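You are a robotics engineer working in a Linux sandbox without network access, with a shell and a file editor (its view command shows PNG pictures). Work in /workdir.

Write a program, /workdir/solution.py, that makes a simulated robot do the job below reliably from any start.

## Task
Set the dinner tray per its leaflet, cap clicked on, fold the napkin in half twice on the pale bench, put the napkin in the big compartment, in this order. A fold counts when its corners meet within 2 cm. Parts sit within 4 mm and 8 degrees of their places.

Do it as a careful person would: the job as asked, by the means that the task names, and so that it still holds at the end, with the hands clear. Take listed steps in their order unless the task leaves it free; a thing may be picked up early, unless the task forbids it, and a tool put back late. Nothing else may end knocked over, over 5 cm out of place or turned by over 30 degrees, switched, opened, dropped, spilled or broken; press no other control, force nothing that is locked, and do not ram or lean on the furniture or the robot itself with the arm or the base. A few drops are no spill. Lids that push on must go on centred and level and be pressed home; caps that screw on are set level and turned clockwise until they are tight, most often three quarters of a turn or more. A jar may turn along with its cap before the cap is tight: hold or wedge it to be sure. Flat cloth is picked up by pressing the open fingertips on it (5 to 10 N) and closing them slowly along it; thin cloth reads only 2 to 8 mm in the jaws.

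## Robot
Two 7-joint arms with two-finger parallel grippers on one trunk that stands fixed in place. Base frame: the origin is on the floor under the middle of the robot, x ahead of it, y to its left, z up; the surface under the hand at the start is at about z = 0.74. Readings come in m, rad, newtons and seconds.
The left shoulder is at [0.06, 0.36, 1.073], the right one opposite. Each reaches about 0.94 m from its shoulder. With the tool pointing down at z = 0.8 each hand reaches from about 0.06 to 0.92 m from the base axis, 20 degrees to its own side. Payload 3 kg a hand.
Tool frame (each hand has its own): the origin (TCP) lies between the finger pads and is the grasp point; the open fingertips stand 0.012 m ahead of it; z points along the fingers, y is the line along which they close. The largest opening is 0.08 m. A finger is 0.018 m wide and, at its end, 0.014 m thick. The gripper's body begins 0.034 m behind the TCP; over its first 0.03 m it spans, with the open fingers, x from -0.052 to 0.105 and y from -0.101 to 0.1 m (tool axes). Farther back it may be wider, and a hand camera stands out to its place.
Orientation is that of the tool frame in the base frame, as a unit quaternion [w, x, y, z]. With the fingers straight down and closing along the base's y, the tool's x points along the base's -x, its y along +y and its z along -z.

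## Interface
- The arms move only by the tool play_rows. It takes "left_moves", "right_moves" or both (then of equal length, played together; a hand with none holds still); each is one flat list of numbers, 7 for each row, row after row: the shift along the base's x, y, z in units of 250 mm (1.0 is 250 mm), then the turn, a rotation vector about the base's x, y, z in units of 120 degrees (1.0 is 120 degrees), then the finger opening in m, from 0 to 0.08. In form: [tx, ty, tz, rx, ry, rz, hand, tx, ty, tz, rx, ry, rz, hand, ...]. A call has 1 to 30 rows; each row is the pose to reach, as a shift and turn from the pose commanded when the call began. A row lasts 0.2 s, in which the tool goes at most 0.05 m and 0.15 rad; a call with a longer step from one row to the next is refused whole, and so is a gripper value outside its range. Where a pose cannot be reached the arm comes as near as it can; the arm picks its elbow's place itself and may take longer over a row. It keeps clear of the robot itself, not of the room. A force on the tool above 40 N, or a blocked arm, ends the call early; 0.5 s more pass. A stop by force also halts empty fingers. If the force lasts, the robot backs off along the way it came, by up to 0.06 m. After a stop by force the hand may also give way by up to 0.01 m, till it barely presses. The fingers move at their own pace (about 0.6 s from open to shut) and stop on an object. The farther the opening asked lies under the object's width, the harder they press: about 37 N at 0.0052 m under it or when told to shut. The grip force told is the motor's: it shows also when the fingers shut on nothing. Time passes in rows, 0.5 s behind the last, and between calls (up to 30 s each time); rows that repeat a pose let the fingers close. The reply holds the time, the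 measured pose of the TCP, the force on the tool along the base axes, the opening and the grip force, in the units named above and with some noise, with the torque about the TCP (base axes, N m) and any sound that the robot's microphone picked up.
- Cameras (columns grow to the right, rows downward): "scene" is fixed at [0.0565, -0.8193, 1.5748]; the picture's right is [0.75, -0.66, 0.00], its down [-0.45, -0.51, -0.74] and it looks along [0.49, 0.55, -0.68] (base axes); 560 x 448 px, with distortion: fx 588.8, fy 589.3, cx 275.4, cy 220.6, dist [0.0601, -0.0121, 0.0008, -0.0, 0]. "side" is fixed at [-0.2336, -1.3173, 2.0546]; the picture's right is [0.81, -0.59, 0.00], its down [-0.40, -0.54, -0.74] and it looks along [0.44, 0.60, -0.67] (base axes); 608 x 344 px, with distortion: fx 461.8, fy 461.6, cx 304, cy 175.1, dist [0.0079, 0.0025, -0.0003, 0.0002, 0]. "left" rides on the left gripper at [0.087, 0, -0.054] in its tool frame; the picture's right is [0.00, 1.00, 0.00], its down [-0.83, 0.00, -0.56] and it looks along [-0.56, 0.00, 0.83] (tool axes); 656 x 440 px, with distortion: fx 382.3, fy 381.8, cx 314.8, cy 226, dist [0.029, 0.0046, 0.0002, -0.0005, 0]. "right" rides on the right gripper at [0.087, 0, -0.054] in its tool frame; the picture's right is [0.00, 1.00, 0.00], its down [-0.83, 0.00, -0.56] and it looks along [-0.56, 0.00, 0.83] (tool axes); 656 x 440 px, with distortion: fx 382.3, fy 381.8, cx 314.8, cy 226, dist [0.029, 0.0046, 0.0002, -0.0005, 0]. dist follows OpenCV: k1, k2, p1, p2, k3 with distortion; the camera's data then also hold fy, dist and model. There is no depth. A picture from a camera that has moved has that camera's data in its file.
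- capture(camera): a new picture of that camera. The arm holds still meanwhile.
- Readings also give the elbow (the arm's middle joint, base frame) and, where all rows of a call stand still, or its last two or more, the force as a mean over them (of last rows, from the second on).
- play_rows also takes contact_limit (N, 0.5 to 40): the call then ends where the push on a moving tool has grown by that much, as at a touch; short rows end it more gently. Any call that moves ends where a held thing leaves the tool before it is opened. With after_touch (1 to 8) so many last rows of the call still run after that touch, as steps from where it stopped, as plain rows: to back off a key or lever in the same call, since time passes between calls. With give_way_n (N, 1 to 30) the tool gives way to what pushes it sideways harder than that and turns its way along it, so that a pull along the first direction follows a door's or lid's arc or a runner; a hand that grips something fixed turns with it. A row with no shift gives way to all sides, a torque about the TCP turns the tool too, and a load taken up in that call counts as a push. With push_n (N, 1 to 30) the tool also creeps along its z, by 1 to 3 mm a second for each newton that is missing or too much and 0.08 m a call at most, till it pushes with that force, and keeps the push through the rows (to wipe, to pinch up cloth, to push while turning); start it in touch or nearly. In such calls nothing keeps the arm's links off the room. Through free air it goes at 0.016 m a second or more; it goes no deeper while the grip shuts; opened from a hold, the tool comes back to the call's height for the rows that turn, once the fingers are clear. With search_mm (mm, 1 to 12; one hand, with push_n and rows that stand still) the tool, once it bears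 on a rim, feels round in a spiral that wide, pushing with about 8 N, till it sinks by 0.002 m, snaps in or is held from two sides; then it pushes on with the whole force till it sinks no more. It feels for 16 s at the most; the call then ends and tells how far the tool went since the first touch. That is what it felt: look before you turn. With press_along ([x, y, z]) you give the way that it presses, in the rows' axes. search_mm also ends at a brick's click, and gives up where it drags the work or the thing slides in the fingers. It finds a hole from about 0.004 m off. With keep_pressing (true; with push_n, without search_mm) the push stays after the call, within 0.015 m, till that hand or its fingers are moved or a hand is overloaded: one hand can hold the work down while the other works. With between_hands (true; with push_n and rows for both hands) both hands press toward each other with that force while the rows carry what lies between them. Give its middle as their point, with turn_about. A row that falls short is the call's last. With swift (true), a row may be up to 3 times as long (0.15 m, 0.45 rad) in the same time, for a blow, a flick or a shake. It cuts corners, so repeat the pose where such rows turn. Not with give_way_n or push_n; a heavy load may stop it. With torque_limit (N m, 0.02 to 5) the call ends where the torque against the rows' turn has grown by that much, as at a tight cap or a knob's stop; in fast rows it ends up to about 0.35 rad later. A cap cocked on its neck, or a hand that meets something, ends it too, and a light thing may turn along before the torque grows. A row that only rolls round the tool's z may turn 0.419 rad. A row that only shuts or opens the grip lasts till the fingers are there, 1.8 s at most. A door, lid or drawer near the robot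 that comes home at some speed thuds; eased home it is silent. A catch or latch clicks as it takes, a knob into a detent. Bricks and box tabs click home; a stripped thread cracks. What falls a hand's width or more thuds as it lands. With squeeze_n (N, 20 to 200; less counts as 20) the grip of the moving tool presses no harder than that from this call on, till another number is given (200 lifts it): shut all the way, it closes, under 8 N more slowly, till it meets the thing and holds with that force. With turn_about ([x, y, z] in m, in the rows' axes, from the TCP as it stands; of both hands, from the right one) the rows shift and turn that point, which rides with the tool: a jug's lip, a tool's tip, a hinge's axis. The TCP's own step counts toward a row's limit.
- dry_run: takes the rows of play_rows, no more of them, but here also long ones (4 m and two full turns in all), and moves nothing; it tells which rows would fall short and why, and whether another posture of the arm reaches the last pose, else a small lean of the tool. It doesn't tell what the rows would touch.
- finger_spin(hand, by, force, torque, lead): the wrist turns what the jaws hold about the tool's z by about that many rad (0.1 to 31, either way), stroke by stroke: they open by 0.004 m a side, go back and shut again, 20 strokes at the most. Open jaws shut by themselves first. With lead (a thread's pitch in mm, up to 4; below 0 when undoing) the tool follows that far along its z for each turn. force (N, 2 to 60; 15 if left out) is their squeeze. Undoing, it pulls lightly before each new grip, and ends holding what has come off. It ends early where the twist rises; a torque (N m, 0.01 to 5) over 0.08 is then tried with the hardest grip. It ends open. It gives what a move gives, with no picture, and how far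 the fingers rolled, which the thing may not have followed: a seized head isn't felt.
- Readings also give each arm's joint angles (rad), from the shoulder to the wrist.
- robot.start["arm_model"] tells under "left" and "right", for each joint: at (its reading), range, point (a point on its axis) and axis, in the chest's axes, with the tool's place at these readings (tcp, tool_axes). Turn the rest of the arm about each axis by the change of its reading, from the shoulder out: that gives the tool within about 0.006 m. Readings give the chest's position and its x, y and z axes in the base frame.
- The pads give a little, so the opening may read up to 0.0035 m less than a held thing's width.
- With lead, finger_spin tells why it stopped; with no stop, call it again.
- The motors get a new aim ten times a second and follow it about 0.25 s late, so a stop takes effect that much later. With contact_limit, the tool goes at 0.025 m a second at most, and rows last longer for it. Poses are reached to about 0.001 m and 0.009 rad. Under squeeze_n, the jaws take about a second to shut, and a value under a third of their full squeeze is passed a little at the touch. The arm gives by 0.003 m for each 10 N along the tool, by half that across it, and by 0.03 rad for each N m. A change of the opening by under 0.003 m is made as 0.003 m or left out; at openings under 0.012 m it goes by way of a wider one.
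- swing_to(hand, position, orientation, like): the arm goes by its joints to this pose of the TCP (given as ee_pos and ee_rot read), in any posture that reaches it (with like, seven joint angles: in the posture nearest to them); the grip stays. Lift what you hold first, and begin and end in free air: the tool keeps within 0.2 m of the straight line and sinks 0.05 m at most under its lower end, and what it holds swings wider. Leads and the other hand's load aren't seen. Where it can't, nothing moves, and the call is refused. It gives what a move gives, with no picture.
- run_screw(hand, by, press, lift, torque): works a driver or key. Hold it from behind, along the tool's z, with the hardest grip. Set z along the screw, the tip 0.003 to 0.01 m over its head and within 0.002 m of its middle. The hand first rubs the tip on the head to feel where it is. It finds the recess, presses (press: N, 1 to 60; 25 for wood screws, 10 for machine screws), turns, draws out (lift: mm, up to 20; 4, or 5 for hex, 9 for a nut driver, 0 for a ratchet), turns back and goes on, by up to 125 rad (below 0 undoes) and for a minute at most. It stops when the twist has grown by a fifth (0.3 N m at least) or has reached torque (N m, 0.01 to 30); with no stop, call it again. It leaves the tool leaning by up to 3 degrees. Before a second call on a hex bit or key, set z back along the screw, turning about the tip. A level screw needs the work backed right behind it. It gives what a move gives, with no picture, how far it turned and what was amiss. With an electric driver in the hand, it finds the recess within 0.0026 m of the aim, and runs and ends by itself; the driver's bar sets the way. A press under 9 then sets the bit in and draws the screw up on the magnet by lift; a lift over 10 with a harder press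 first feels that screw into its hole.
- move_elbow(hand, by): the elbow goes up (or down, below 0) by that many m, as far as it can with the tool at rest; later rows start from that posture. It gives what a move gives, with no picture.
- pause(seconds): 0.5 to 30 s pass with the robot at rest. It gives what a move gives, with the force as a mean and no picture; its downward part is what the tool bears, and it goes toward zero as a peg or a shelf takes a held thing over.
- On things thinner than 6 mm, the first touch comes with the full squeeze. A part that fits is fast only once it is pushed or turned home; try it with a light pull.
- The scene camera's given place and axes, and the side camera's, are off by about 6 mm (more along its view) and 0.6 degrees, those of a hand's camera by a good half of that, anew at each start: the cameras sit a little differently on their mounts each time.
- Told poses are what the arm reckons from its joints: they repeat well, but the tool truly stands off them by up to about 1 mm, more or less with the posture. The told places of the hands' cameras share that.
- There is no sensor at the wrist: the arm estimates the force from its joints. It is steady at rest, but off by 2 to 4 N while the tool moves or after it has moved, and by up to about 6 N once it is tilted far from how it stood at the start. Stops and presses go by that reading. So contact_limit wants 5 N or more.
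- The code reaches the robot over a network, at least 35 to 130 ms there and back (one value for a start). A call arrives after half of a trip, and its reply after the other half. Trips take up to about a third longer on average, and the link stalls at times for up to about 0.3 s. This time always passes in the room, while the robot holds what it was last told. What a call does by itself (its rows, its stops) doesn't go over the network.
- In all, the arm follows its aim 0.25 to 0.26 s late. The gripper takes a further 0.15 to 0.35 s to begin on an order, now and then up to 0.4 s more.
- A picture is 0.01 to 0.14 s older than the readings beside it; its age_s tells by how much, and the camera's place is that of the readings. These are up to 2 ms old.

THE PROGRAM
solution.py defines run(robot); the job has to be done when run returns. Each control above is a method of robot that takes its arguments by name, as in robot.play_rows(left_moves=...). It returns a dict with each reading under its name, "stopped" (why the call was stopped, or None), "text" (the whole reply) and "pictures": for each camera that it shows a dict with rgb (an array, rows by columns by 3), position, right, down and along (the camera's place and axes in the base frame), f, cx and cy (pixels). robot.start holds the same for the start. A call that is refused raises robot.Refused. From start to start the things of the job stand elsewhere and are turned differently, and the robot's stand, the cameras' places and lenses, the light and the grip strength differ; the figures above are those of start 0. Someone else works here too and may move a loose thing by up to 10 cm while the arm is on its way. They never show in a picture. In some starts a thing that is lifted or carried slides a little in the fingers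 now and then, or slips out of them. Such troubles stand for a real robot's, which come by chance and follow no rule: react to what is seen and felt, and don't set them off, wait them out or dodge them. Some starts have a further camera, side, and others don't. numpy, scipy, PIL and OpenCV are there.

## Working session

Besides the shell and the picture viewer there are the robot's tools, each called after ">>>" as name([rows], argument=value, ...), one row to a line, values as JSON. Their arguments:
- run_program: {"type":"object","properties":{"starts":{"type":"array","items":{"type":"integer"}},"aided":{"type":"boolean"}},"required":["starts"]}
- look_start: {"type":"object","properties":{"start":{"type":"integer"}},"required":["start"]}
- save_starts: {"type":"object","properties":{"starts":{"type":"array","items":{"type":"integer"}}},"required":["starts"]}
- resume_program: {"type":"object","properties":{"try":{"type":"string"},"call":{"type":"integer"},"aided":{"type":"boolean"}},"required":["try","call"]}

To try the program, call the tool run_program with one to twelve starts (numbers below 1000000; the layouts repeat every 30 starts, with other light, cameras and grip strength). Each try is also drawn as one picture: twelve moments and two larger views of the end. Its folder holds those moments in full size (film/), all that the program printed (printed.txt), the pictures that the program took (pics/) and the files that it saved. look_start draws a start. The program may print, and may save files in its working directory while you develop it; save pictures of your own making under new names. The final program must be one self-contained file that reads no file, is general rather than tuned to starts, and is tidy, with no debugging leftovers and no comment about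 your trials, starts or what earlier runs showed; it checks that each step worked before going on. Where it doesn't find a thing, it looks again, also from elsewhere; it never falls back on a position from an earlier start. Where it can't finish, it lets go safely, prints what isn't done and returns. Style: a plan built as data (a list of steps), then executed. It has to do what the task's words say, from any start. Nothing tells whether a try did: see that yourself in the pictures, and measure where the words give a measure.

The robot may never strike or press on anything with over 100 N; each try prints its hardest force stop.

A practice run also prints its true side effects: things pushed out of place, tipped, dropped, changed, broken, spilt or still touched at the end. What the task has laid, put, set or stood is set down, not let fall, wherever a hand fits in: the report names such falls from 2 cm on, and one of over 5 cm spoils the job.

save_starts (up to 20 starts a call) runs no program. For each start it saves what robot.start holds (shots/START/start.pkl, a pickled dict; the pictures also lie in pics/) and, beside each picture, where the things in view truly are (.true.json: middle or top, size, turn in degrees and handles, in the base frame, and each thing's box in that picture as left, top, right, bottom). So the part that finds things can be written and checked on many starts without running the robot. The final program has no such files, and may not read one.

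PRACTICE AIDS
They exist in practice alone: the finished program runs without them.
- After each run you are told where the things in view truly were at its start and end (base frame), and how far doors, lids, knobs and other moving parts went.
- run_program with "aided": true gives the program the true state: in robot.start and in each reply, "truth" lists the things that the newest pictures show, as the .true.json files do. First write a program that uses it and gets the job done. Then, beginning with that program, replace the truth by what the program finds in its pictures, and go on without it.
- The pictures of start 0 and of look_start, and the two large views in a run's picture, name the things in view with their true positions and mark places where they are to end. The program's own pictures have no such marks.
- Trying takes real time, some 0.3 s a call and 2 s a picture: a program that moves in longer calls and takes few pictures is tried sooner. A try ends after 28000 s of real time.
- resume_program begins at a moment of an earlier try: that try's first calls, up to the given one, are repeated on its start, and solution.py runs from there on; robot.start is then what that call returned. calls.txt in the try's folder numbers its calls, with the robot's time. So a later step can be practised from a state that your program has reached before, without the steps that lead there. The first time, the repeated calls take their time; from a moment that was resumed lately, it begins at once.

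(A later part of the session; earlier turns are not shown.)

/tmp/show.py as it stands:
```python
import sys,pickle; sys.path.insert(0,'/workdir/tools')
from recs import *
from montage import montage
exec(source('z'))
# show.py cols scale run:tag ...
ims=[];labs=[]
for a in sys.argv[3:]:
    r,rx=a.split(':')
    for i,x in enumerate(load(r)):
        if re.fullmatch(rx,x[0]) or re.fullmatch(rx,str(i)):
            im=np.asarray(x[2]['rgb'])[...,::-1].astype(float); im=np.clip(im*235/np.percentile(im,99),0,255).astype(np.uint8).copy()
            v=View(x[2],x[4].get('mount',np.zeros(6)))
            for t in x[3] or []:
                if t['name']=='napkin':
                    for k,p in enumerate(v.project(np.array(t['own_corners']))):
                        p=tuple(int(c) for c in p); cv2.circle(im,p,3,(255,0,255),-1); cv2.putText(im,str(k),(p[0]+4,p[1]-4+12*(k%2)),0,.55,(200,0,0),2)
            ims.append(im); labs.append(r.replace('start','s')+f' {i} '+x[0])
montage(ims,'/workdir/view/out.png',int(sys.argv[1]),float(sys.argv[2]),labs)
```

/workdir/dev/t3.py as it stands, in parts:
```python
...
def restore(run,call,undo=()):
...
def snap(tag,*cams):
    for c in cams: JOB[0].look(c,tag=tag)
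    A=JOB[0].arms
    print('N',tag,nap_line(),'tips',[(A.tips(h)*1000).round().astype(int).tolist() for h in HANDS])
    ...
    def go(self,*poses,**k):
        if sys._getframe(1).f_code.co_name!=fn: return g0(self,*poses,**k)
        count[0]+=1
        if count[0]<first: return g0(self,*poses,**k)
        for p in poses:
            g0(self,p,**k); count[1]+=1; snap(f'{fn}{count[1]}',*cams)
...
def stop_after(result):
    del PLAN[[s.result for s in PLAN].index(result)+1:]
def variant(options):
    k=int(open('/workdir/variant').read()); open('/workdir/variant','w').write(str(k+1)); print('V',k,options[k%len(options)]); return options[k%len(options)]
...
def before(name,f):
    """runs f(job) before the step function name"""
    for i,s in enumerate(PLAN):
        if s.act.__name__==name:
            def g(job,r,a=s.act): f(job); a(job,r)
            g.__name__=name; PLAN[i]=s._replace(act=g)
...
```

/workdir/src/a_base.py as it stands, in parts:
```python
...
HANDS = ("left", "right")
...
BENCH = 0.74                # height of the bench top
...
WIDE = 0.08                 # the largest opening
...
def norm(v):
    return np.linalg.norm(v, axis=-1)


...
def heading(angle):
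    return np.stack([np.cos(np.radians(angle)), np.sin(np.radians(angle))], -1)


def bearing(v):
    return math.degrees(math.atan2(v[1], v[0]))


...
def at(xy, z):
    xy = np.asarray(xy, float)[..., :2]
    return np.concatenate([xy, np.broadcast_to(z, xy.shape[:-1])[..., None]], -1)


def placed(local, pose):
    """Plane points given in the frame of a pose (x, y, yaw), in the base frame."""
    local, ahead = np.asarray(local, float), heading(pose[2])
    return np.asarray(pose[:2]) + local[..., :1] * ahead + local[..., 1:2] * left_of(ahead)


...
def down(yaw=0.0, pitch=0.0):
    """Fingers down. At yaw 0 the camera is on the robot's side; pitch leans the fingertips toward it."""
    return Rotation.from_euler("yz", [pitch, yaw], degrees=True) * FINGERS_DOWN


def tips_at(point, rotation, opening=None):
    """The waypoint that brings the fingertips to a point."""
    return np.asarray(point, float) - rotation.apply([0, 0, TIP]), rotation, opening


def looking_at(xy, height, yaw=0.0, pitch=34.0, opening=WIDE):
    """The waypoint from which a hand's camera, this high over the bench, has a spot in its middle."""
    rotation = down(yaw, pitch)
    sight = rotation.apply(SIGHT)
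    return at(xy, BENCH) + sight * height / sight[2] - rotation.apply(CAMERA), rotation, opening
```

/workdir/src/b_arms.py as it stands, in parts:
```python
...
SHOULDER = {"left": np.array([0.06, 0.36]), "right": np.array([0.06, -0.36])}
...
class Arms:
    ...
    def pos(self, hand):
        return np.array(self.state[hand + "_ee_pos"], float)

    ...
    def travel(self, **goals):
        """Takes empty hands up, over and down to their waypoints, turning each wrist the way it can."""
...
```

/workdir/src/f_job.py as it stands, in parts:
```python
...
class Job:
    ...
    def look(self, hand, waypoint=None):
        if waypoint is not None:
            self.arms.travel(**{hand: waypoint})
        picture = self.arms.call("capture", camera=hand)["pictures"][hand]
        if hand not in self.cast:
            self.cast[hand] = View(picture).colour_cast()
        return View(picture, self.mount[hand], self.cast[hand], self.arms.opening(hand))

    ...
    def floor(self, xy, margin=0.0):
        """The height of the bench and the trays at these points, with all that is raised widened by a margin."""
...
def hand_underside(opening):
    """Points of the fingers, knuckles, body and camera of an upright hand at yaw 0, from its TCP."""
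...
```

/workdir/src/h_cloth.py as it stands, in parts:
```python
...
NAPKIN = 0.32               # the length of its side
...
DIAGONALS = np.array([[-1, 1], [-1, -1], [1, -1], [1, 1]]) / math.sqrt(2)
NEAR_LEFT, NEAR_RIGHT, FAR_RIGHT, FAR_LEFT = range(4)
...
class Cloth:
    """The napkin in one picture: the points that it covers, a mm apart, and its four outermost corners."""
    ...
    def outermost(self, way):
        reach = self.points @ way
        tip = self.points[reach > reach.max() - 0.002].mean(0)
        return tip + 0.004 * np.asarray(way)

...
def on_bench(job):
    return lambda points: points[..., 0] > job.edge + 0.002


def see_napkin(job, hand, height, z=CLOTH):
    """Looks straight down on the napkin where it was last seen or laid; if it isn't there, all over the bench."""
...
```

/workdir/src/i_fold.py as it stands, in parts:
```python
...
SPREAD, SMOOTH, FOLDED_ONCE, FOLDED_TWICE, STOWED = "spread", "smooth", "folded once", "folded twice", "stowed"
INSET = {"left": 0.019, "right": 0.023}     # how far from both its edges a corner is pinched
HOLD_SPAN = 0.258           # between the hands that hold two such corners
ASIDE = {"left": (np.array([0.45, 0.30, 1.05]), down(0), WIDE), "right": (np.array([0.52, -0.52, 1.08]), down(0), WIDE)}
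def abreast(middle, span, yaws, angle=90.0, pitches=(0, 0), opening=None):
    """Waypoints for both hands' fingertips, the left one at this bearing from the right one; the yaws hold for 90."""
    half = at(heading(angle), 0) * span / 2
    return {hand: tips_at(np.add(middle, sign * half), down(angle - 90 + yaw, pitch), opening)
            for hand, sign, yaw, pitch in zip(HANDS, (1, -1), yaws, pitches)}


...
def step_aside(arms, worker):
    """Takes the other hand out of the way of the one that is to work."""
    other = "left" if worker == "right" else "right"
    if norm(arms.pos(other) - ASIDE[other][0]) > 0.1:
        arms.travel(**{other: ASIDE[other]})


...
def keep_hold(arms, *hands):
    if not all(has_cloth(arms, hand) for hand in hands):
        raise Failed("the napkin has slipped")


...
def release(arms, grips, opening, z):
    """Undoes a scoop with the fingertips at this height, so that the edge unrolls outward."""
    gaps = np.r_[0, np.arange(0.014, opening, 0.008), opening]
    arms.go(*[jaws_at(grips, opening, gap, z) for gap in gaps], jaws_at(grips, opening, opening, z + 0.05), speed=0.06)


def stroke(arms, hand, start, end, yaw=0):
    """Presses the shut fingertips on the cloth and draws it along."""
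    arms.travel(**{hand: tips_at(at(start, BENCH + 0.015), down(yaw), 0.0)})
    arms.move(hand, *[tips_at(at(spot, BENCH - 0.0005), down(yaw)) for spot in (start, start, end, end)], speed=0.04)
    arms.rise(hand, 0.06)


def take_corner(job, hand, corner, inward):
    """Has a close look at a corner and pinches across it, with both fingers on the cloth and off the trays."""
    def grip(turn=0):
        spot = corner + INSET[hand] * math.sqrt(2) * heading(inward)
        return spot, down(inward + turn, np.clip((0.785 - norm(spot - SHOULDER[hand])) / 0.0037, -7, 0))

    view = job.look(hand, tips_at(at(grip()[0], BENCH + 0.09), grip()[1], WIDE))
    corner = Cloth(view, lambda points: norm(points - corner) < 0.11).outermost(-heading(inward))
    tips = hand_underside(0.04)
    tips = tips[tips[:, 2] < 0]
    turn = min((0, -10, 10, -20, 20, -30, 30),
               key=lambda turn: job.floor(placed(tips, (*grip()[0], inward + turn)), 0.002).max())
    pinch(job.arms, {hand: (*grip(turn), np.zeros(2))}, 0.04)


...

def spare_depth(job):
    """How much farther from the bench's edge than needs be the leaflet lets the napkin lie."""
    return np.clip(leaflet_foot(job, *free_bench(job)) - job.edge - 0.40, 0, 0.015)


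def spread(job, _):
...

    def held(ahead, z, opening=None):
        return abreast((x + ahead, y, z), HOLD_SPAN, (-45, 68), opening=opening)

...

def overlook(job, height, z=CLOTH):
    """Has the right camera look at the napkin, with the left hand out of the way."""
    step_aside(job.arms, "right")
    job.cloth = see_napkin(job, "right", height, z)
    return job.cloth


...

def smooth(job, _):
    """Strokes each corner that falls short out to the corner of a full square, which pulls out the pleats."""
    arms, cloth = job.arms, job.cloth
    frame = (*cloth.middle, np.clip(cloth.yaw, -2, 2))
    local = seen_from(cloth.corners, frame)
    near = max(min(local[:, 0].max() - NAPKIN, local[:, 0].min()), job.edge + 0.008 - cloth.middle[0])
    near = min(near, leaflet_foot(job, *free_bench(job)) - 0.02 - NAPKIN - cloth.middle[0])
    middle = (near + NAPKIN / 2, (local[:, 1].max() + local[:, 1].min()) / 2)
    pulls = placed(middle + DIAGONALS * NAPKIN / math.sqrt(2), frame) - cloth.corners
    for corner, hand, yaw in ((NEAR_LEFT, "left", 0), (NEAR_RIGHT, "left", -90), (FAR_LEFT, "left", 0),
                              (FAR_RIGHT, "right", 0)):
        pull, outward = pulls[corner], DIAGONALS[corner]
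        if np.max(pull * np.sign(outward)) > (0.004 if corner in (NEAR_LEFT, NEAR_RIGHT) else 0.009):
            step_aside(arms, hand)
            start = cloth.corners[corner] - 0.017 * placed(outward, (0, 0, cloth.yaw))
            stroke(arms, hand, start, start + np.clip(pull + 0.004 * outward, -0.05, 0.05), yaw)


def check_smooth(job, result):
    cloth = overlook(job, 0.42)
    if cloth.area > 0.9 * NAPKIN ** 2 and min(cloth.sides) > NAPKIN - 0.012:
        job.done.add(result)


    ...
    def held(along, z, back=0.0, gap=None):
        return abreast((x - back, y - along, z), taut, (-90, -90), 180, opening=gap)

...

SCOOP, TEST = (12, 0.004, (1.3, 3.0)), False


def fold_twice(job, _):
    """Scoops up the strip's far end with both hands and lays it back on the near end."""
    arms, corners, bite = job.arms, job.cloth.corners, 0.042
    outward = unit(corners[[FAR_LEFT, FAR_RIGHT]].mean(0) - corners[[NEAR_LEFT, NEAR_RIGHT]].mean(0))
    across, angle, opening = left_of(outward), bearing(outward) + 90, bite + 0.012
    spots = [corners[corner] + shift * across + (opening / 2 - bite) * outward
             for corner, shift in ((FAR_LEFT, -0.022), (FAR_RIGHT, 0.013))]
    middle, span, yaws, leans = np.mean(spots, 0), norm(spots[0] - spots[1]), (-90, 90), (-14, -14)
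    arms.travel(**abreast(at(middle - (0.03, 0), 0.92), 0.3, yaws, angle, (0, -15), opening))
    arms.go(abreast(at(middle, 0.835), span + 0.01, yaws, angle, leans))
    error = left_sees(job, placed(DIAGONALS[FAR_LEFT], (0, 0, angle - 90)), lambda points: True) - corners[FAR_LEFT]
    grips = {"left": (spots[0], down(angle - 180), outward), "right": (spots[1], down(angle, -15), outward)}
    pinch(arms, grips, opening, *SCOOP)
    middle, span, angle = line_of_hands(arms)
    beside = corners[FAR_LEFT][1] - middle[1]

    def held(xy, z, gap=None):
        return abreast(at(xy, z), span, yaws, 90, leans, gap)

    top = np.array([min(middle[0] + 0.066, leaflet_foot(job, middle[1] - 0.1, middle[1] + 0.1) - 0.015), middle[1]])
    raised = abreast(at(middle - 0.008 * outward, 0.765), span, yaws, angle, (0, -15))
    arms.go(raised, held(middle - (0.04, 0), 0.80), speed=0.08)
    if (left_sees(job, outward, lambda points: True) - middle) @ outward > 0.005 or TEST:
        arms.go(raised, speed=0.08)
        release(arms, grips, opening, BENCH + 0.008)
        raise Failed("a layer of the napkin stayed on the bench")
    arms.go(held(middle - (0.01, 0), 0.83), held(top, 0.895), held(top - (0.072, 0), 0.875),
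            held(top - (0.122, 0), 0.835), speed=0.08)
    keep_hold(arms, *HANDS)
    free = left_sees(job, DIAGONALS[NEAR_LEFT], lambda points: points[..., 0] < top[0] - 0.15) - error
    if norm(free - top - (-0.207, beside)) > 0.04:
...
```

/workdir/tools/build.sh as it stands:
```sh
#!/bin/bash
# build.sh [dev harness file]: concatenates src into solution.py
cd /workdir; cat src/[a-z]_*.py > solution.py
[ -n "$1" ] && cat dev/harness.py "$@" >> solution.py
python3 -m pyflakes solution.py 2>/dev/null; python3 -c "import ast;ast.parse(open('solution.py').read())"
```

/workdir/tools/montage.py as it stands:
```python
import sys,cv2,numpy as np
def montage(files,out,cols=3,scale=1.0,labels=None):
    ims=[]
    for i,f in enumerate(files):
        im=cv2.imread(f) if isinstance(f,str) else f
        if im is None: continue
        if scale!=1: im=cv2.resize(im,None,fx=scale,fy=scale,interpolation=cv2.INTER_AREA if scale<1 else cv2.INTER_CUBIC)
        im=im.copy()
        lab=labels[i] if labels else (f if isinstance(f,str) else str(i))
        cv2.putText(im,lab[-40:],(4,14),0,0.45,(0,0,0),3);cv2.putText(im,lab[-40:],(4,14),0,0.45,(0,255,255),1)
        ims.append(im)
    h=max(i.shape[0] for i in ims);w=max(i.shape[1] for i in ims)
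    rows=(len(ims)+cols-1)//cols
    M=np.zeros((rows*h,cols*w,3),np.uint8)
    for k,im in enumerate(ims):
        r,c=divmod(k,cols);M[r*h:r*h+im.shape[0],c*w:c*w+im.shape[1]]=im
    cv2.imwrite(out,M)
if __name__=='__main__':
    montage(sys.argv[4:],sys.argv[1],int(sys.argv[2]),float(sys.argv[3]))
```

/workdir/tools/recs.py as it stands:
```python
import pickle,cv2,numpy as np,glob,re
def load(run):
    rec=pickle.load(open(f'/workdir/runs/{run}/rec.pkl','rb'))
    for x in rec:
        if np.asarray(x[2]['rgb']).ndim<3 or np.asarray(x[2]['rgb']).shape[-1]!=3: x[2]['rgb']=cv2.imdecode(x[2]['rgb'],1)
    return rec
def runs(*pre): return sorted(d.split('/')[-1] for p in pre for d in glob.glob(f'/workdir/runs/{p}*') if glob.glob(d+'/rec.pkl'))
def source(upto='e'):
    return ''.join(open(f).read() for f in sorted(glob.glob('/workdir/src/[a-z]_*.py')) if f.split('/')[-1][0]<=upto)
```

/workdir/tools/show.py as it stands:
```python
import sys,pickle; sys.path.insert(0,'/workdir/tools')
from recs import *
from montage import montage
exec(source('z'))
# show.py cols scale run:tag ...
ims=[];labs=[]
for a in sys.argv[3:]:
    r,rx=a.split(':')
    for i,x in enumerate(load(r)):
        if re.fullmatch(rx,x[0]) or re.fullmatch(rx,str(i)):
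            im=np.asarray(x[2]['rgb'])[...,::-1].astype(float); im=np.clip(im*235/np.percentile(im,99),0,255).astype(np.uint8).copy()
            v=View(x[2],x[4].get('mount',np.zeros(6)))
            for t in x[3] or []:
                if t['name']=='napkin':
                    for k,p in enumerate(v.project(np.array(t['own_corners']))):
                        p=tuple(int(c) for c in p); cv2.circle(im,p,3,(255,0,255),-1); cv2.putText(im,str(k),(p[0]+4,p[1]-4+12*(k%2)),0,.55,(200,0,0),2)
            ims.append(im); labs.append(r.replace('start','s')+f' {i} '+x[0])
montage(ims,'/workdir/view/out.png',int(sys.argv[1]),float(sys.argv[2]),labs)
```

```bash
cd /workdir && python3 - <<'E'
p='src/i_fold.py'; s=open(p).read()
old=s[s.index('    spots = [corners[corner] + shift'):s.index('    arms.travel(**abreast(at(middle - (0.03, 0), 0.92)')]
new='''    span, yaws, leans = 0.126, (-90, 90), (-14, -14)
    spare = (corners[FAR_LEFT] - corners[FAR_RIGHT]) @ across - span
    spots = [corners[corner] + share * spare * across + (opening / 2 - bite) * outward
             for corner, share in ((FAR_LEFT, -0.62), (FAR_RIGHT, 0.38))]
    middle = np.mean(spots, 0)
'''
s=s.replace(old,new); open(p,'w').write(s)
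E
cat > dev/x.py <<'E'
restore('089_start20',90); TEST=True
stop_after(FOLDED_TWICE)
VS=[(18,.004,(1.6,3.3)),(18,.004,(2.2,4.0)),(12,.004,(1.9,3.6)),(12,.004,(1.3,3.0))]
def nxt(job):
    global SCOOP
    SCOOP=variant(VS)
before('fold_twice',nxt)
_p=pinch
def pinch(*a,**k): _p(*a,**k); snap('pinched','left')
E
echo 0 > variant; tools/build.sh dev/t2.py dev/t3.py dev/x.py
```

```text
(no output)
```

>>> resume_program(try="089_start20", call=90, aided=true)

```text
start 20: the program ran to its end; ended at 344 s after 84 calls; force stops 0; side effects: none; picture: runs/093_start20/film.png
truly, at the start (base frame, m): tea cup middle [0.495, 0.222, 0.78], turned -86.0 degrees; dipping dish middle [0.5, 0.14, 0.757], turned -86.0 degrees; vinegar flask middle [0.505, 0.064, 0.779], turned -86.0 degrees; tea cup lid middle [0.576, 0.187, 0.758], turned -86.0 degrees; walnut chopstick middle [0.411, 0.137, 0.759], turned -86.0 degrees; walnut chopstick middle [0.445, 0.139, 0.759], turned -86.0 degrees; flask cap middle [0.581, 0.097, 0.754], turned -86.0 degrees; napkin middle [0.722, 0.315, 0.757], its own corners [[0.663, 0.377, 0.741], [0.644, 0.237, 0.741], [0.801, 0.249, 0.741], [0.784, 0.394, 0.741]], 25% lying open; pale bench top [0.746, -0.2, 0.74], turned -90.0 degrees; big compartment top [0.626, -0.475, 0.745], turned -90.0 degrees; grey prep tray middle [0.503, 0.142, 0.748], turned -86.0 degrees; bamboo peg middle [0.515, 0.575, 0.791], turned -90.0 degrees; bamboo peg middle [0.559, 0.575, 0.791], turned -90.0 degrees; bamboo peg middle [0.603, 0.575, 0.791], turned -90.0 degrees; bamboo peg middle [0.647, 0.575, 0.791], turned -90.0 degrees; bamboo peg middle [0.515, 0.62, 0.791], turned -90.0 degrees
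truly, at the end (base frame, m): tea cup middle [0.495, 0.222, 0.78], turned -86.0 degrees; dipping dish middle [0.5, 0.14, 0.757], turned -86.0 degrees; vinegar flask middle [0.505, 0.064, 0.779], turned -86.0 degrees; tea cup lid middle [0.576, 0.187, 0.758], turned -86.0 degrees; walnut chopstick middle [0.411, 0.137, 0.759], turned -86.0 degrees; walnut chopstick middle [0.445, 0.139, 0.759], turned -86.0 degrees; flask cap middle [0.581, 0.097, 0.754], turned -86.0 degrees; napkin middle [0.56, -0.122, 0.744], its own corners [[0.405, -0.033, 0.748], [0.407, -0.039, 0.741], [0.691, -0.063, 0.741], [0.7, -0.06, 0.741]], 46% lying open; pale bench top [0.746, -0.2, 0.74], turned -90.0 degrees; big compartment top [0.626, -0.475, 0.745], turned -90.0 degrees; grey prep tray middle [0.503, 0.142, 0.748], turned -86.0 degrees; bamboo peg middle [0.515, 0.575, 0.791], turned -90.0 degrees; dinner tray leaflet middle [0.927, -0.195, 0.873], turned -108.0 degrees; bamboo peg middle [0.559, 0.575, 0.791], turned -90.0 degrees; bamboo peg middle [0.603, 0.575, 0.791], turned -90.0 degrees; bamboo peg middle [0.515, 0.62, 0.791], turned -90.0 degrees
```

```bash
cd /workdir && grep -E '^(V|P|N |[a-z])' runs/093_start20/log.txt | sed -E 's/ open .* d02 [0-9]+ d13 [0-9]+//' | uniq | cut -c1-130;  python3 tools/show.py 4 0.45 "093_start20:pinched" "093_start20:2|7|12|17"
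```

```text
V 0 (18, 0.004, (1.6, 3.3))
N [[369,-46,747],[373,-52,741],[690,-51,741],[690,-44,742]]
P [('left', 0.0023, 38.2), ('right', 0.0046, 7.0)]
N pinched [[379,-48,748],[381,-54,741],[654,-58,744],[655,-49,745]] tips [[654, -66, 742], [667, -191, 744]]
N [[378,-49,749],[381,-54,741],[619,-57,797],[619,-47,796]]
fold it in half again: a layer of the napkin stayed on the bench
N [[378,-49,749],[381,-54,741],[684,-56,749],[681,-47,751]]
V 1 (18, 0.004, (2.2, 4.0))
N [[378,-49,749],[381,-54,741],[684,-56,749],[681,-47,751]]
P [('left', 0.0069, 13.7), ('right', 0.005, 6.1)]
N pinched [[380,-50,748],[383,-55,741],[650,-54,743],[651,-49,746]] tips [[648, -66, 742], [660, -190, 744]]
N [[380,-50,748],[383,-55,741],[613,-53,792],[614,-48,795]]
fold it in half again: a layer of the napkin stayed on the bench
N [[387,-43,748],[389,-48,741],[695,-53,744],[694,-49,746]]
V 2 (12, 0.004, (1.9, 3.6))
N [[387,-43,748],[389,-48,741],[695,-53,744],[694,-49,746]]
P [('left', 0.0026, 38.1), ('right', 0.0026, 38.0)]
N pinched [[395,-40,748],[397,-45,741],[657,-53,742],[658,-45,754]] tips [[656, -67, 742], [655, -192, 744]]
N [[394,-40,749],[397,-45,741],[616,-54,797],[616,-43,807]]
fold it in half again: a layer of the napkin stayed on the bench
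N [[399,-37,748],[401,-42,741],[688,-52,741],[692,-47,741]]
V 3 (12, 0.004, (1.3, 3.0))
N [[399,-37,748],[401,-42,741],[688,-52,741],[692,-47,741]]
P [('left', 0.0073, 10.8), ('right', 0.003, 38.0)]
N pinched [[405,-33,749],[407,-39,741],[661,-54,742],[664,-51,741]] tips [[662, -69, 743], [656, -190, 745]]
N [[405,-33,749],[407,-39,741],[617,-55,795],[625,-53,793]]
fold it in half again: a layer of the napkin stayed on the bench
N [[405,-33,748],[407,-39,741],[691,-63,741],[700,-60,741]]
```

View /workdir/view/out.png

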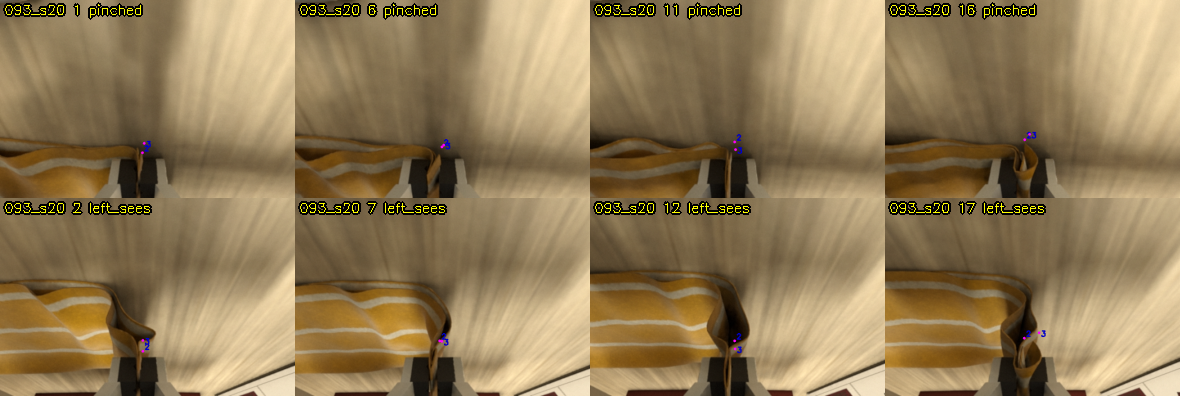

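```bash
cd /workdir && for d in runs/081_start94 runs/088_start* runs/089_start* runs/090_start*; do echo -n "$d "; awk '/STEP spread/{f=1} f&&/push_n/{print; n++} n==2{exit}' $d/log.txt | grep -oE '[lr]\[[0-9]+\] \[[^]]*\]|o=[0-9.]+' | tr '\n' ' '; echo; done
```

```text
runs/081_start94 r[17] [0.6147, 0.2108, 0.7534] o=0.002 l[17] [0.5788, 0.3197, 0.7543] o=0.002 
runs/088_start10 r[17] [0.6109, 0.208, 0.7536] o=0.0019 l[17] [0.5605, 0.3018, 0.7536] o=0.0037 
runs/088_start12 r[17] [0.6116, 0.2026, 0.754] o=0.0032 l[17] [0.565, 0.318, 0.7541] o=0.0025 
runs/088_start13 r[17] [0.6135, 0.2052, 0.7539] o=0.0088 l[17] [0.5835, 0.3107, 0.7542] o=0.0021 
runs/088_start14 r[17] [0.6188, 0.2069, 0.7536] o=0.0076 l[17] [0.5783, 0.3262, 0.754] o=0.0058 
runs/088_start2 r[17] [0.6097, 0.2047, 0.754] o=0.0052 l[17] [0.5747, 0.3268, 0.7537] o=0.0044 
runs/088_start9 r[17] [0.6165, 0.2052, 0.7536] o=0.0087 l[17] [0.5571, 0.3014, 0.7544] o=0.0057 
runs/089_start12 r[17] [0.6159, 0.2113, 0.7543] o=0.0038 
runs/089_start20 r[17] [0.667, 0.1466, 0.7545] o=0.0 r[17] [0.668, 0.1457, 0.7545] o=0.005 
runs/089_start9 r[17] [0.6155, 0.214, 0.754] o=0.0018 l[17] [0.5616, 0.3023, 0.7541] o=0.0057 
runs/090_start12 r[17] [0.6154, 0.2084, 0.7549] o=0.0044 
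runs/090_start17 r[17] [0.6151, 0.2119, 0.7543] o=0.0011 r[17] [0.616, 0.2116, 0.7544] o=0.0024 
runs/090_start18 r[17] [0.6133, 0.2085, 0.754] o=0.0051 r[17] [0.6131, 0.2088, 0.7543] o=0.0064 
runs/090_start19 r[17] [0.6138, 0.2109, 0.7538] o=0.0031 r[17] [0.6144, 0.211, 0.7537] o=0.0029 
runs/090_start21 r[17] [0.6138, 0.2107, 0.7538] o=0.0012 r[17] [0.6133, 0.2116, 0.7537] o=0.0032 
runs/090_start9 r[17] [0.6148, 0.2126, 0.7539] o=0.0051 l[17] [0.5579, 0.3245, 0.7543] o=0.0021 
```

```bash
cd /workdir && grep -E '^(STEP|N )' runs/088_start9/log.txt | cut -c1-140 | tail -12; cat tools/zoom.py | head -30; python3 tools/zoom.py 6 45 2.2 1 "088_start9:see_napkin" "088_start13:see_napkin"
```

```text
STEP look round <lambda> call 0
STEP spread the napkin on the bench spread call 21
N [[613,327,741],[594,187,741],[751,199,741],[734,344,741]] open 0.25 d01 141 d23 146 d03 122 d12 157 d02 188 d13 210
N [[540,324,741],[599,57,776],[775,213,741],[760,339,741]] open 0.51 d01 276 d23 127 d03 221 d12 238 d02 260 d13 327
STEP spread the napkin on the bench check_spread call 41
N [[335,-47,741],[350,-332,761],[633,-369,741],[623,-48,741]] open 0.94 d01 286 d23 321 d03 288 d12 286 d02 439 d13 394
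N [[335,-47,741],[350,-332,761],[633,-369,741],[623,-48,741]] open 0.94 d01 286 d23 321 d03 288 d12 286 d02 439 d13 394
STEP smooth the napkin smooth call 46
STEP smooth the napkin check_smooth call 53
N [[292,-50,741],[325,-340,750],[606,-375,741],[604,-55,741]] open 0.98 d01 292 d23 320 d03 312 d12 283 d02 452 d13 399
STEP fold the napkin in half fold_once call 58
STEP fold the napkin in half check_fold_once call 67
import sys; sys.path.insert(0,'/workdir/tools')
from recs import *
from montage import montage
exec(source('z'))
# zoom.py cols half(mm) scale corner(s) run:regex ...   (top view round true corners)
cols,half,sc=int(sys.argv[1]),float(sys.argv[2])/1000,float(sys.argv[3]); ims=[];labs=[]
for a in sys.argv[5:]:
    r,rx=a.split(':')
    for i,x in enumerate(load(r)):
        if not(re.fullmatch(rx,x[0]) or re.fullmatch(rx,str(i))): continue
        t=[t for t in x[3] or [] if t['name']=='napkin']
        if not t: continue
        C=np.array(t[0]['own_corners']); v=View(x[2],x[4].get('mount',np.zeros(6)))
        im0=np.asarray(x[2]['rgb'])[...,::-1].astype(float); im0=np.clip(im0*235/np.percentile(im0,99),0,255).astype(np.uint8)
        for k in sys.argv[4]:
            m=C.mean(0)[:2] if k=='m' else C[int(k),:2]+0.4*half*unit(np.array(t[0]['centre'][:2])-C[int(k),:2])
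            s=np.arange(half,-half,-0.001/sc); X,Y=np.meshgrid(m[0]+s,m[1]+s,indexing='ij')
            uv=v.project(np.stack([X,Y,0*X+.743],-1)).astype(np.float32); im=cv2.remap(im0,uv[...,0],uv[...,1],cv2.INTER_CUBIC)
            for j,c in enumerate(C):
                p=v.on_plane(v.project(c),.743)[0]; q=(int((m[1]+half-p[1])*1000*sc),int((m[0]+half-p[0])*1000*sc))
                cv2.circle(im,q,2,[(255,0,0),(0,0,255),(0,140,0),(255,0,255)][j],-1)
            ims.append(im); labs.append(r.replace('start','s')+f' {i} c{k}')
montage(ims,'/workdir/view/out.png',cols,1.0,labs)
```

View /workdir/view/out.png

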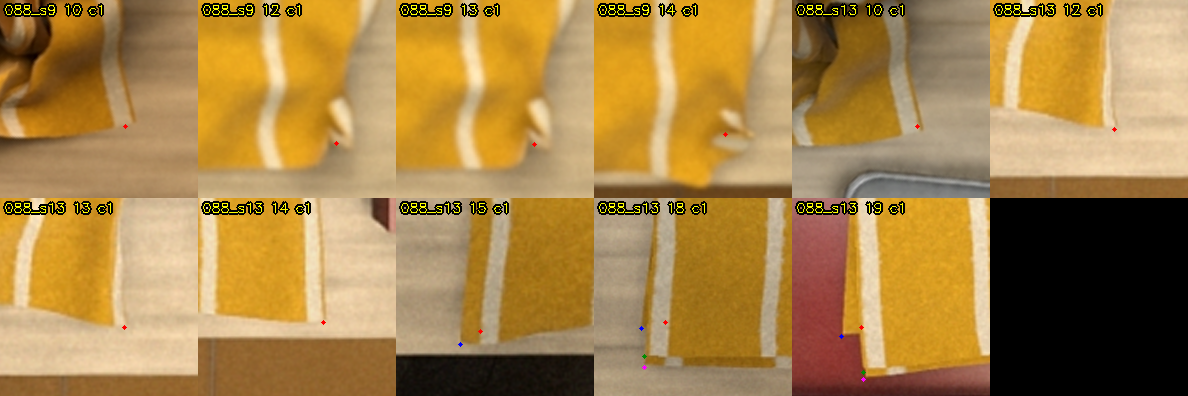

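```bash
cd /workdir && for r in 089 090; do awk '/STEP spread/{f=1} f&&/push_n/{g=1} g{print; n++} n==5{exit}' runs/${r}_start12/log.txt | cut -c1-330; done; grep -lE 'left the tool' runs/07*/log.txt runs/080*/log.txt | tr '\n' ' '; for d in runs/090_start{17,18}; do awk '/STEP spread/{f=1} f&&/push_n/{g=1} g{print; n++} n==2{exit}' $d/log.txt | cut -c1-330; done
```

```text
  #29 play_rows {'push_n': 12, 'press_along': [0, 0, -1]} rt=19.5 t=57.0 | r[17] [0.6159, 0.2113, 0.7543] F[0.7, 1.2, 11.9] o=0.0038 g=3.3
  #30 play_rows {} rt=6.0 t=58.7 | r[2] [0.6149, 0.2093, 0.7546] F[-0.4, 0.7, 1.7] o=0.0017 g=21.6
P [('right', 0.0017, 21.6)]
  #31 play_rows {} rt=3.8 t=59.9 | r[9] [0.6151, 0.1986, 0.7862] F[0.3, -1.3, 0.3] o=0.0 g=16.3 || stopped in row 3 (right hand): the held thing left the tool; the commanded pose is now the measured one
spread the napkin on the bench: stopped in row 3 (right hand): the held thing left the tool; the commanded pose is now the measured one
  #29 play_rows {'push_n': 12, 'press_along': [0, 0, -1]} rt=22.9 t=59.7 | r[17] [0.6154, 0.2084, 0.7549] F[-1.0, 1.0, 12.3] o=0.0044 g=5.9
  #30 play_rows {} rt=3.4 t=60.6 | r[2] [0.6139, 0.2073, 0.7559] F[-1.0, -0.9, 0.1] o=0.0015 g=0.0
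P [('right', 0.0015, 0.0)]
  #31 play_rows {} rt=2.5 t=61.6 | r[9] [0.6153, 0.206, 0.7864] F[0.1, -0.3, 1.2] o=0.0 g=16.7 || stopped in row 3 (right hand): the held thing left the tool; the commanded pose is now the measured one
spread the napkin on the bench: stopped in row 3 (right hand): the held thing left the tool; the commanded pose is now the measured one
runs/071_start20/log.txt runs/071_start6/log.txt runs/071_start63/log.txt runs/079_start115/log.txt runs/079_start62/log.txt runs/079_start63/log.txt   #29 play_rows {'push_n': 12, 'press_along': [0, 0, -1]} rt=10.8 t=57.4 | r[17] [0.6151, 0.2119, 0.7543] F[0.0, 1.7, 12.3] o=0.0011 g=43.8
  #30 play_rows {} rt=4.9 t=58.4 | r[2] [0.6138, 0.2108, 0.7553] F[2.7, 2.1, 0.1] o=0.0011 g=43.9
  #29 play_rows {'push_n': 12, 'press_along': [0, 0, -1]} rt=22.0 t=62.2 | r[17] [0.6133, 0.2085, 0.754] F[0.0, 1.1, 13.3] o=0.0051 g=4.0
  #30 play_rows {} rt=4.7 t=63.7 | r[2] [0.6128, 0.2072, 0.7543] F[0.9, 0.2, 0.9] o=0.0 g=26.8
```

```bash
cd /workdir && python3 - <<'E'
p='src/i_fold.py'; s=open(p).read()
s=s.replace('''INSET = {"left": 0.019, "right": 0.023}     # how far from both its edges a corner is pinched
HOLD_SPAN = 0.258 ''','''INSET = 0.02                # how far from both its edges a corner is pinched
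HOLD_SPAN = 0.256 ''')
i=s.index('def take_corner('); j=s.index('def spare_depth(')
s=s[:i]+'''def take_corner(job, hand, corner, inward, yaw):
    """Has a close look at a corner and pinches across it, with the fingers off the trays."""
    offset, tips = INSET * math.sqrt(2) * heading(inward), hand_underside(0.04)
    view = job.look(hand, tips_at(at(corner + offset, BENCH + 0.09), down(yaw), WIDE))
    spot = Cloth(view, lambda points: norm(points - corner) < 0.11).outermost(-heading(inward)) + offset
    turn = min((0, -10, 10, -20, 20, -30, 30),
               key=lambda turn: job.floor(placed(tips[tips[:, 2] < 0], (*spot, yaw + turn)), 0.002).max())
    pinch(job.arms, {hand: (spot, down(yaw + turn), np.zeros(2))}, 0.04)


def take_edge(job):
    """Draws out the corner that sticks out of the heap, till the next one shows, and takes both."""
    arms, heap = job.arms, see_napkin(job, "left", 0.32)
    corner = heap.outermost(DIAGONALS[NEAR_RIGHT])
    goal = np.array([corner[0] + 0.025, heap.points[:, 1].max() - 0.285])
    if norm(corner - SHOULDER["right"]) > 0.778:
        stroke(arms, "left", corner + (0.018, 0.014), goal + (-0.012, 0.025))
        corner = goal + (-0.03, 0.011)
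    step_aside(arms, "right")
    take_corner(job, "right", corner, 49, 25)
    arms.go({"right": (at(arms.pos("right"), BENCH + 0.047),)}, {"right": tips_at(at(goal, BENCH + 0.03), down(0))},
            speed=0.12)
    keep_hold(arms, "right")
    drawn = Cloth(job.look("left", looking_at(heap.corners[NEAR_LEFT], 0.30, -45, 25)), on_bench(job))
    corner = drawn.outermost(DIAGONALS[NEAR_LEFT])
    inward = bearing(goal - INSET - corner) + 45
    take_corner(job, "left", corner, inward, inward)


'''+s[j:]
i=s.index('    def held(ahead, z, opening=None):'); j=s.index('def overlook(')
s=s[:i]+'''    def held(ahead, z, yaw=20, opening=None):
        return abreast((x + ahead, y, z), HOLD_SPAN, (-45, yaw), opening=opening)

    arms.go({hand: (at(arms.pos(hand), BENCH + 0.065),) for hand in HANDS},
            abreast(at(middle, 0.91), HOLD_SPAN, (-45, 10), angle),
            abreast(at(middle - (0.04, 0.06), 1.07), HOLD_SPAN, (-45, 20), (angle + 90) / 2),
            abreast((x + 0.2, y + 0.16, 1.07), HOLD_SPAN, (-45, 20)), held(0.2, 1.07), held(far, 1.06), speed=0.15)
    keep_hold(arms, *HANDS)
    job.napkin = np.array([x + 0.17, y])
    arms.go(held(far, 1.02), held(0.205, 0.90), held(0.135, 0.825, -15), held(0.085, 0.80, -15),
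            held(0.073, 0.765, -15), held(0.06, 0.747, -15), speed=0.1)
    arms.go(*[held(0.06 - gap / 5, 0.747, -15, gap) for gap in (0.014, 0.022, 0.03, 0.04, 0.04)],
            held(0.054, 0.775, -15), held(0.074, 0.81, -15), held(0.115, 0.88, -15), speed=0.1)


'''+s[j:]
i=s.index('def smooth('); j=s.index('def check_smooth(')
s=s[:i]+'''def smooth(job, _):
    """Strokes the corners that fall short outward with the shut left fingertips, which pulls out the pleats."""
    arms, cloth = job.arms, job.cloth
    step_aside(arms, "left")
    for near, far, yaw, aside in ((NEAR_LEFT, FAR_LEFT, 0, 0.010), (NEAR_RIGHT, FAR_RIGHT, -90, -0.018)):
        start = cloth.corners[near] - 0.017 * placed(DIAGONALS[near], (0, 0, cloth.yaw))
        short = NAPKIN - 0.004 - norm(cloth.corners[far] - cloth.corners[near])
        stroke(arms, "left", start, start + (-np.clip(short, 0.010, 0.035), aside), yaw)


'''+s[j:]
s=s.replace(''' and min(cloth.sides) > NAPKIN - 0.012:''',':')
s=s.replace('SCOOP, TEST = (12, 0.004, (1.3, 3.0)), False\n\n\n','').replace('*SCOOP)','18, tilts=(1.9, 3.6))').replace(' or TEST:',':')
open(p,'w').write(s)
E
echo "preset(7)" > dev/x.py; tools/build.sh dev/t2.py dev/t3.py dev/x.py
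```

```text
(no output)
```

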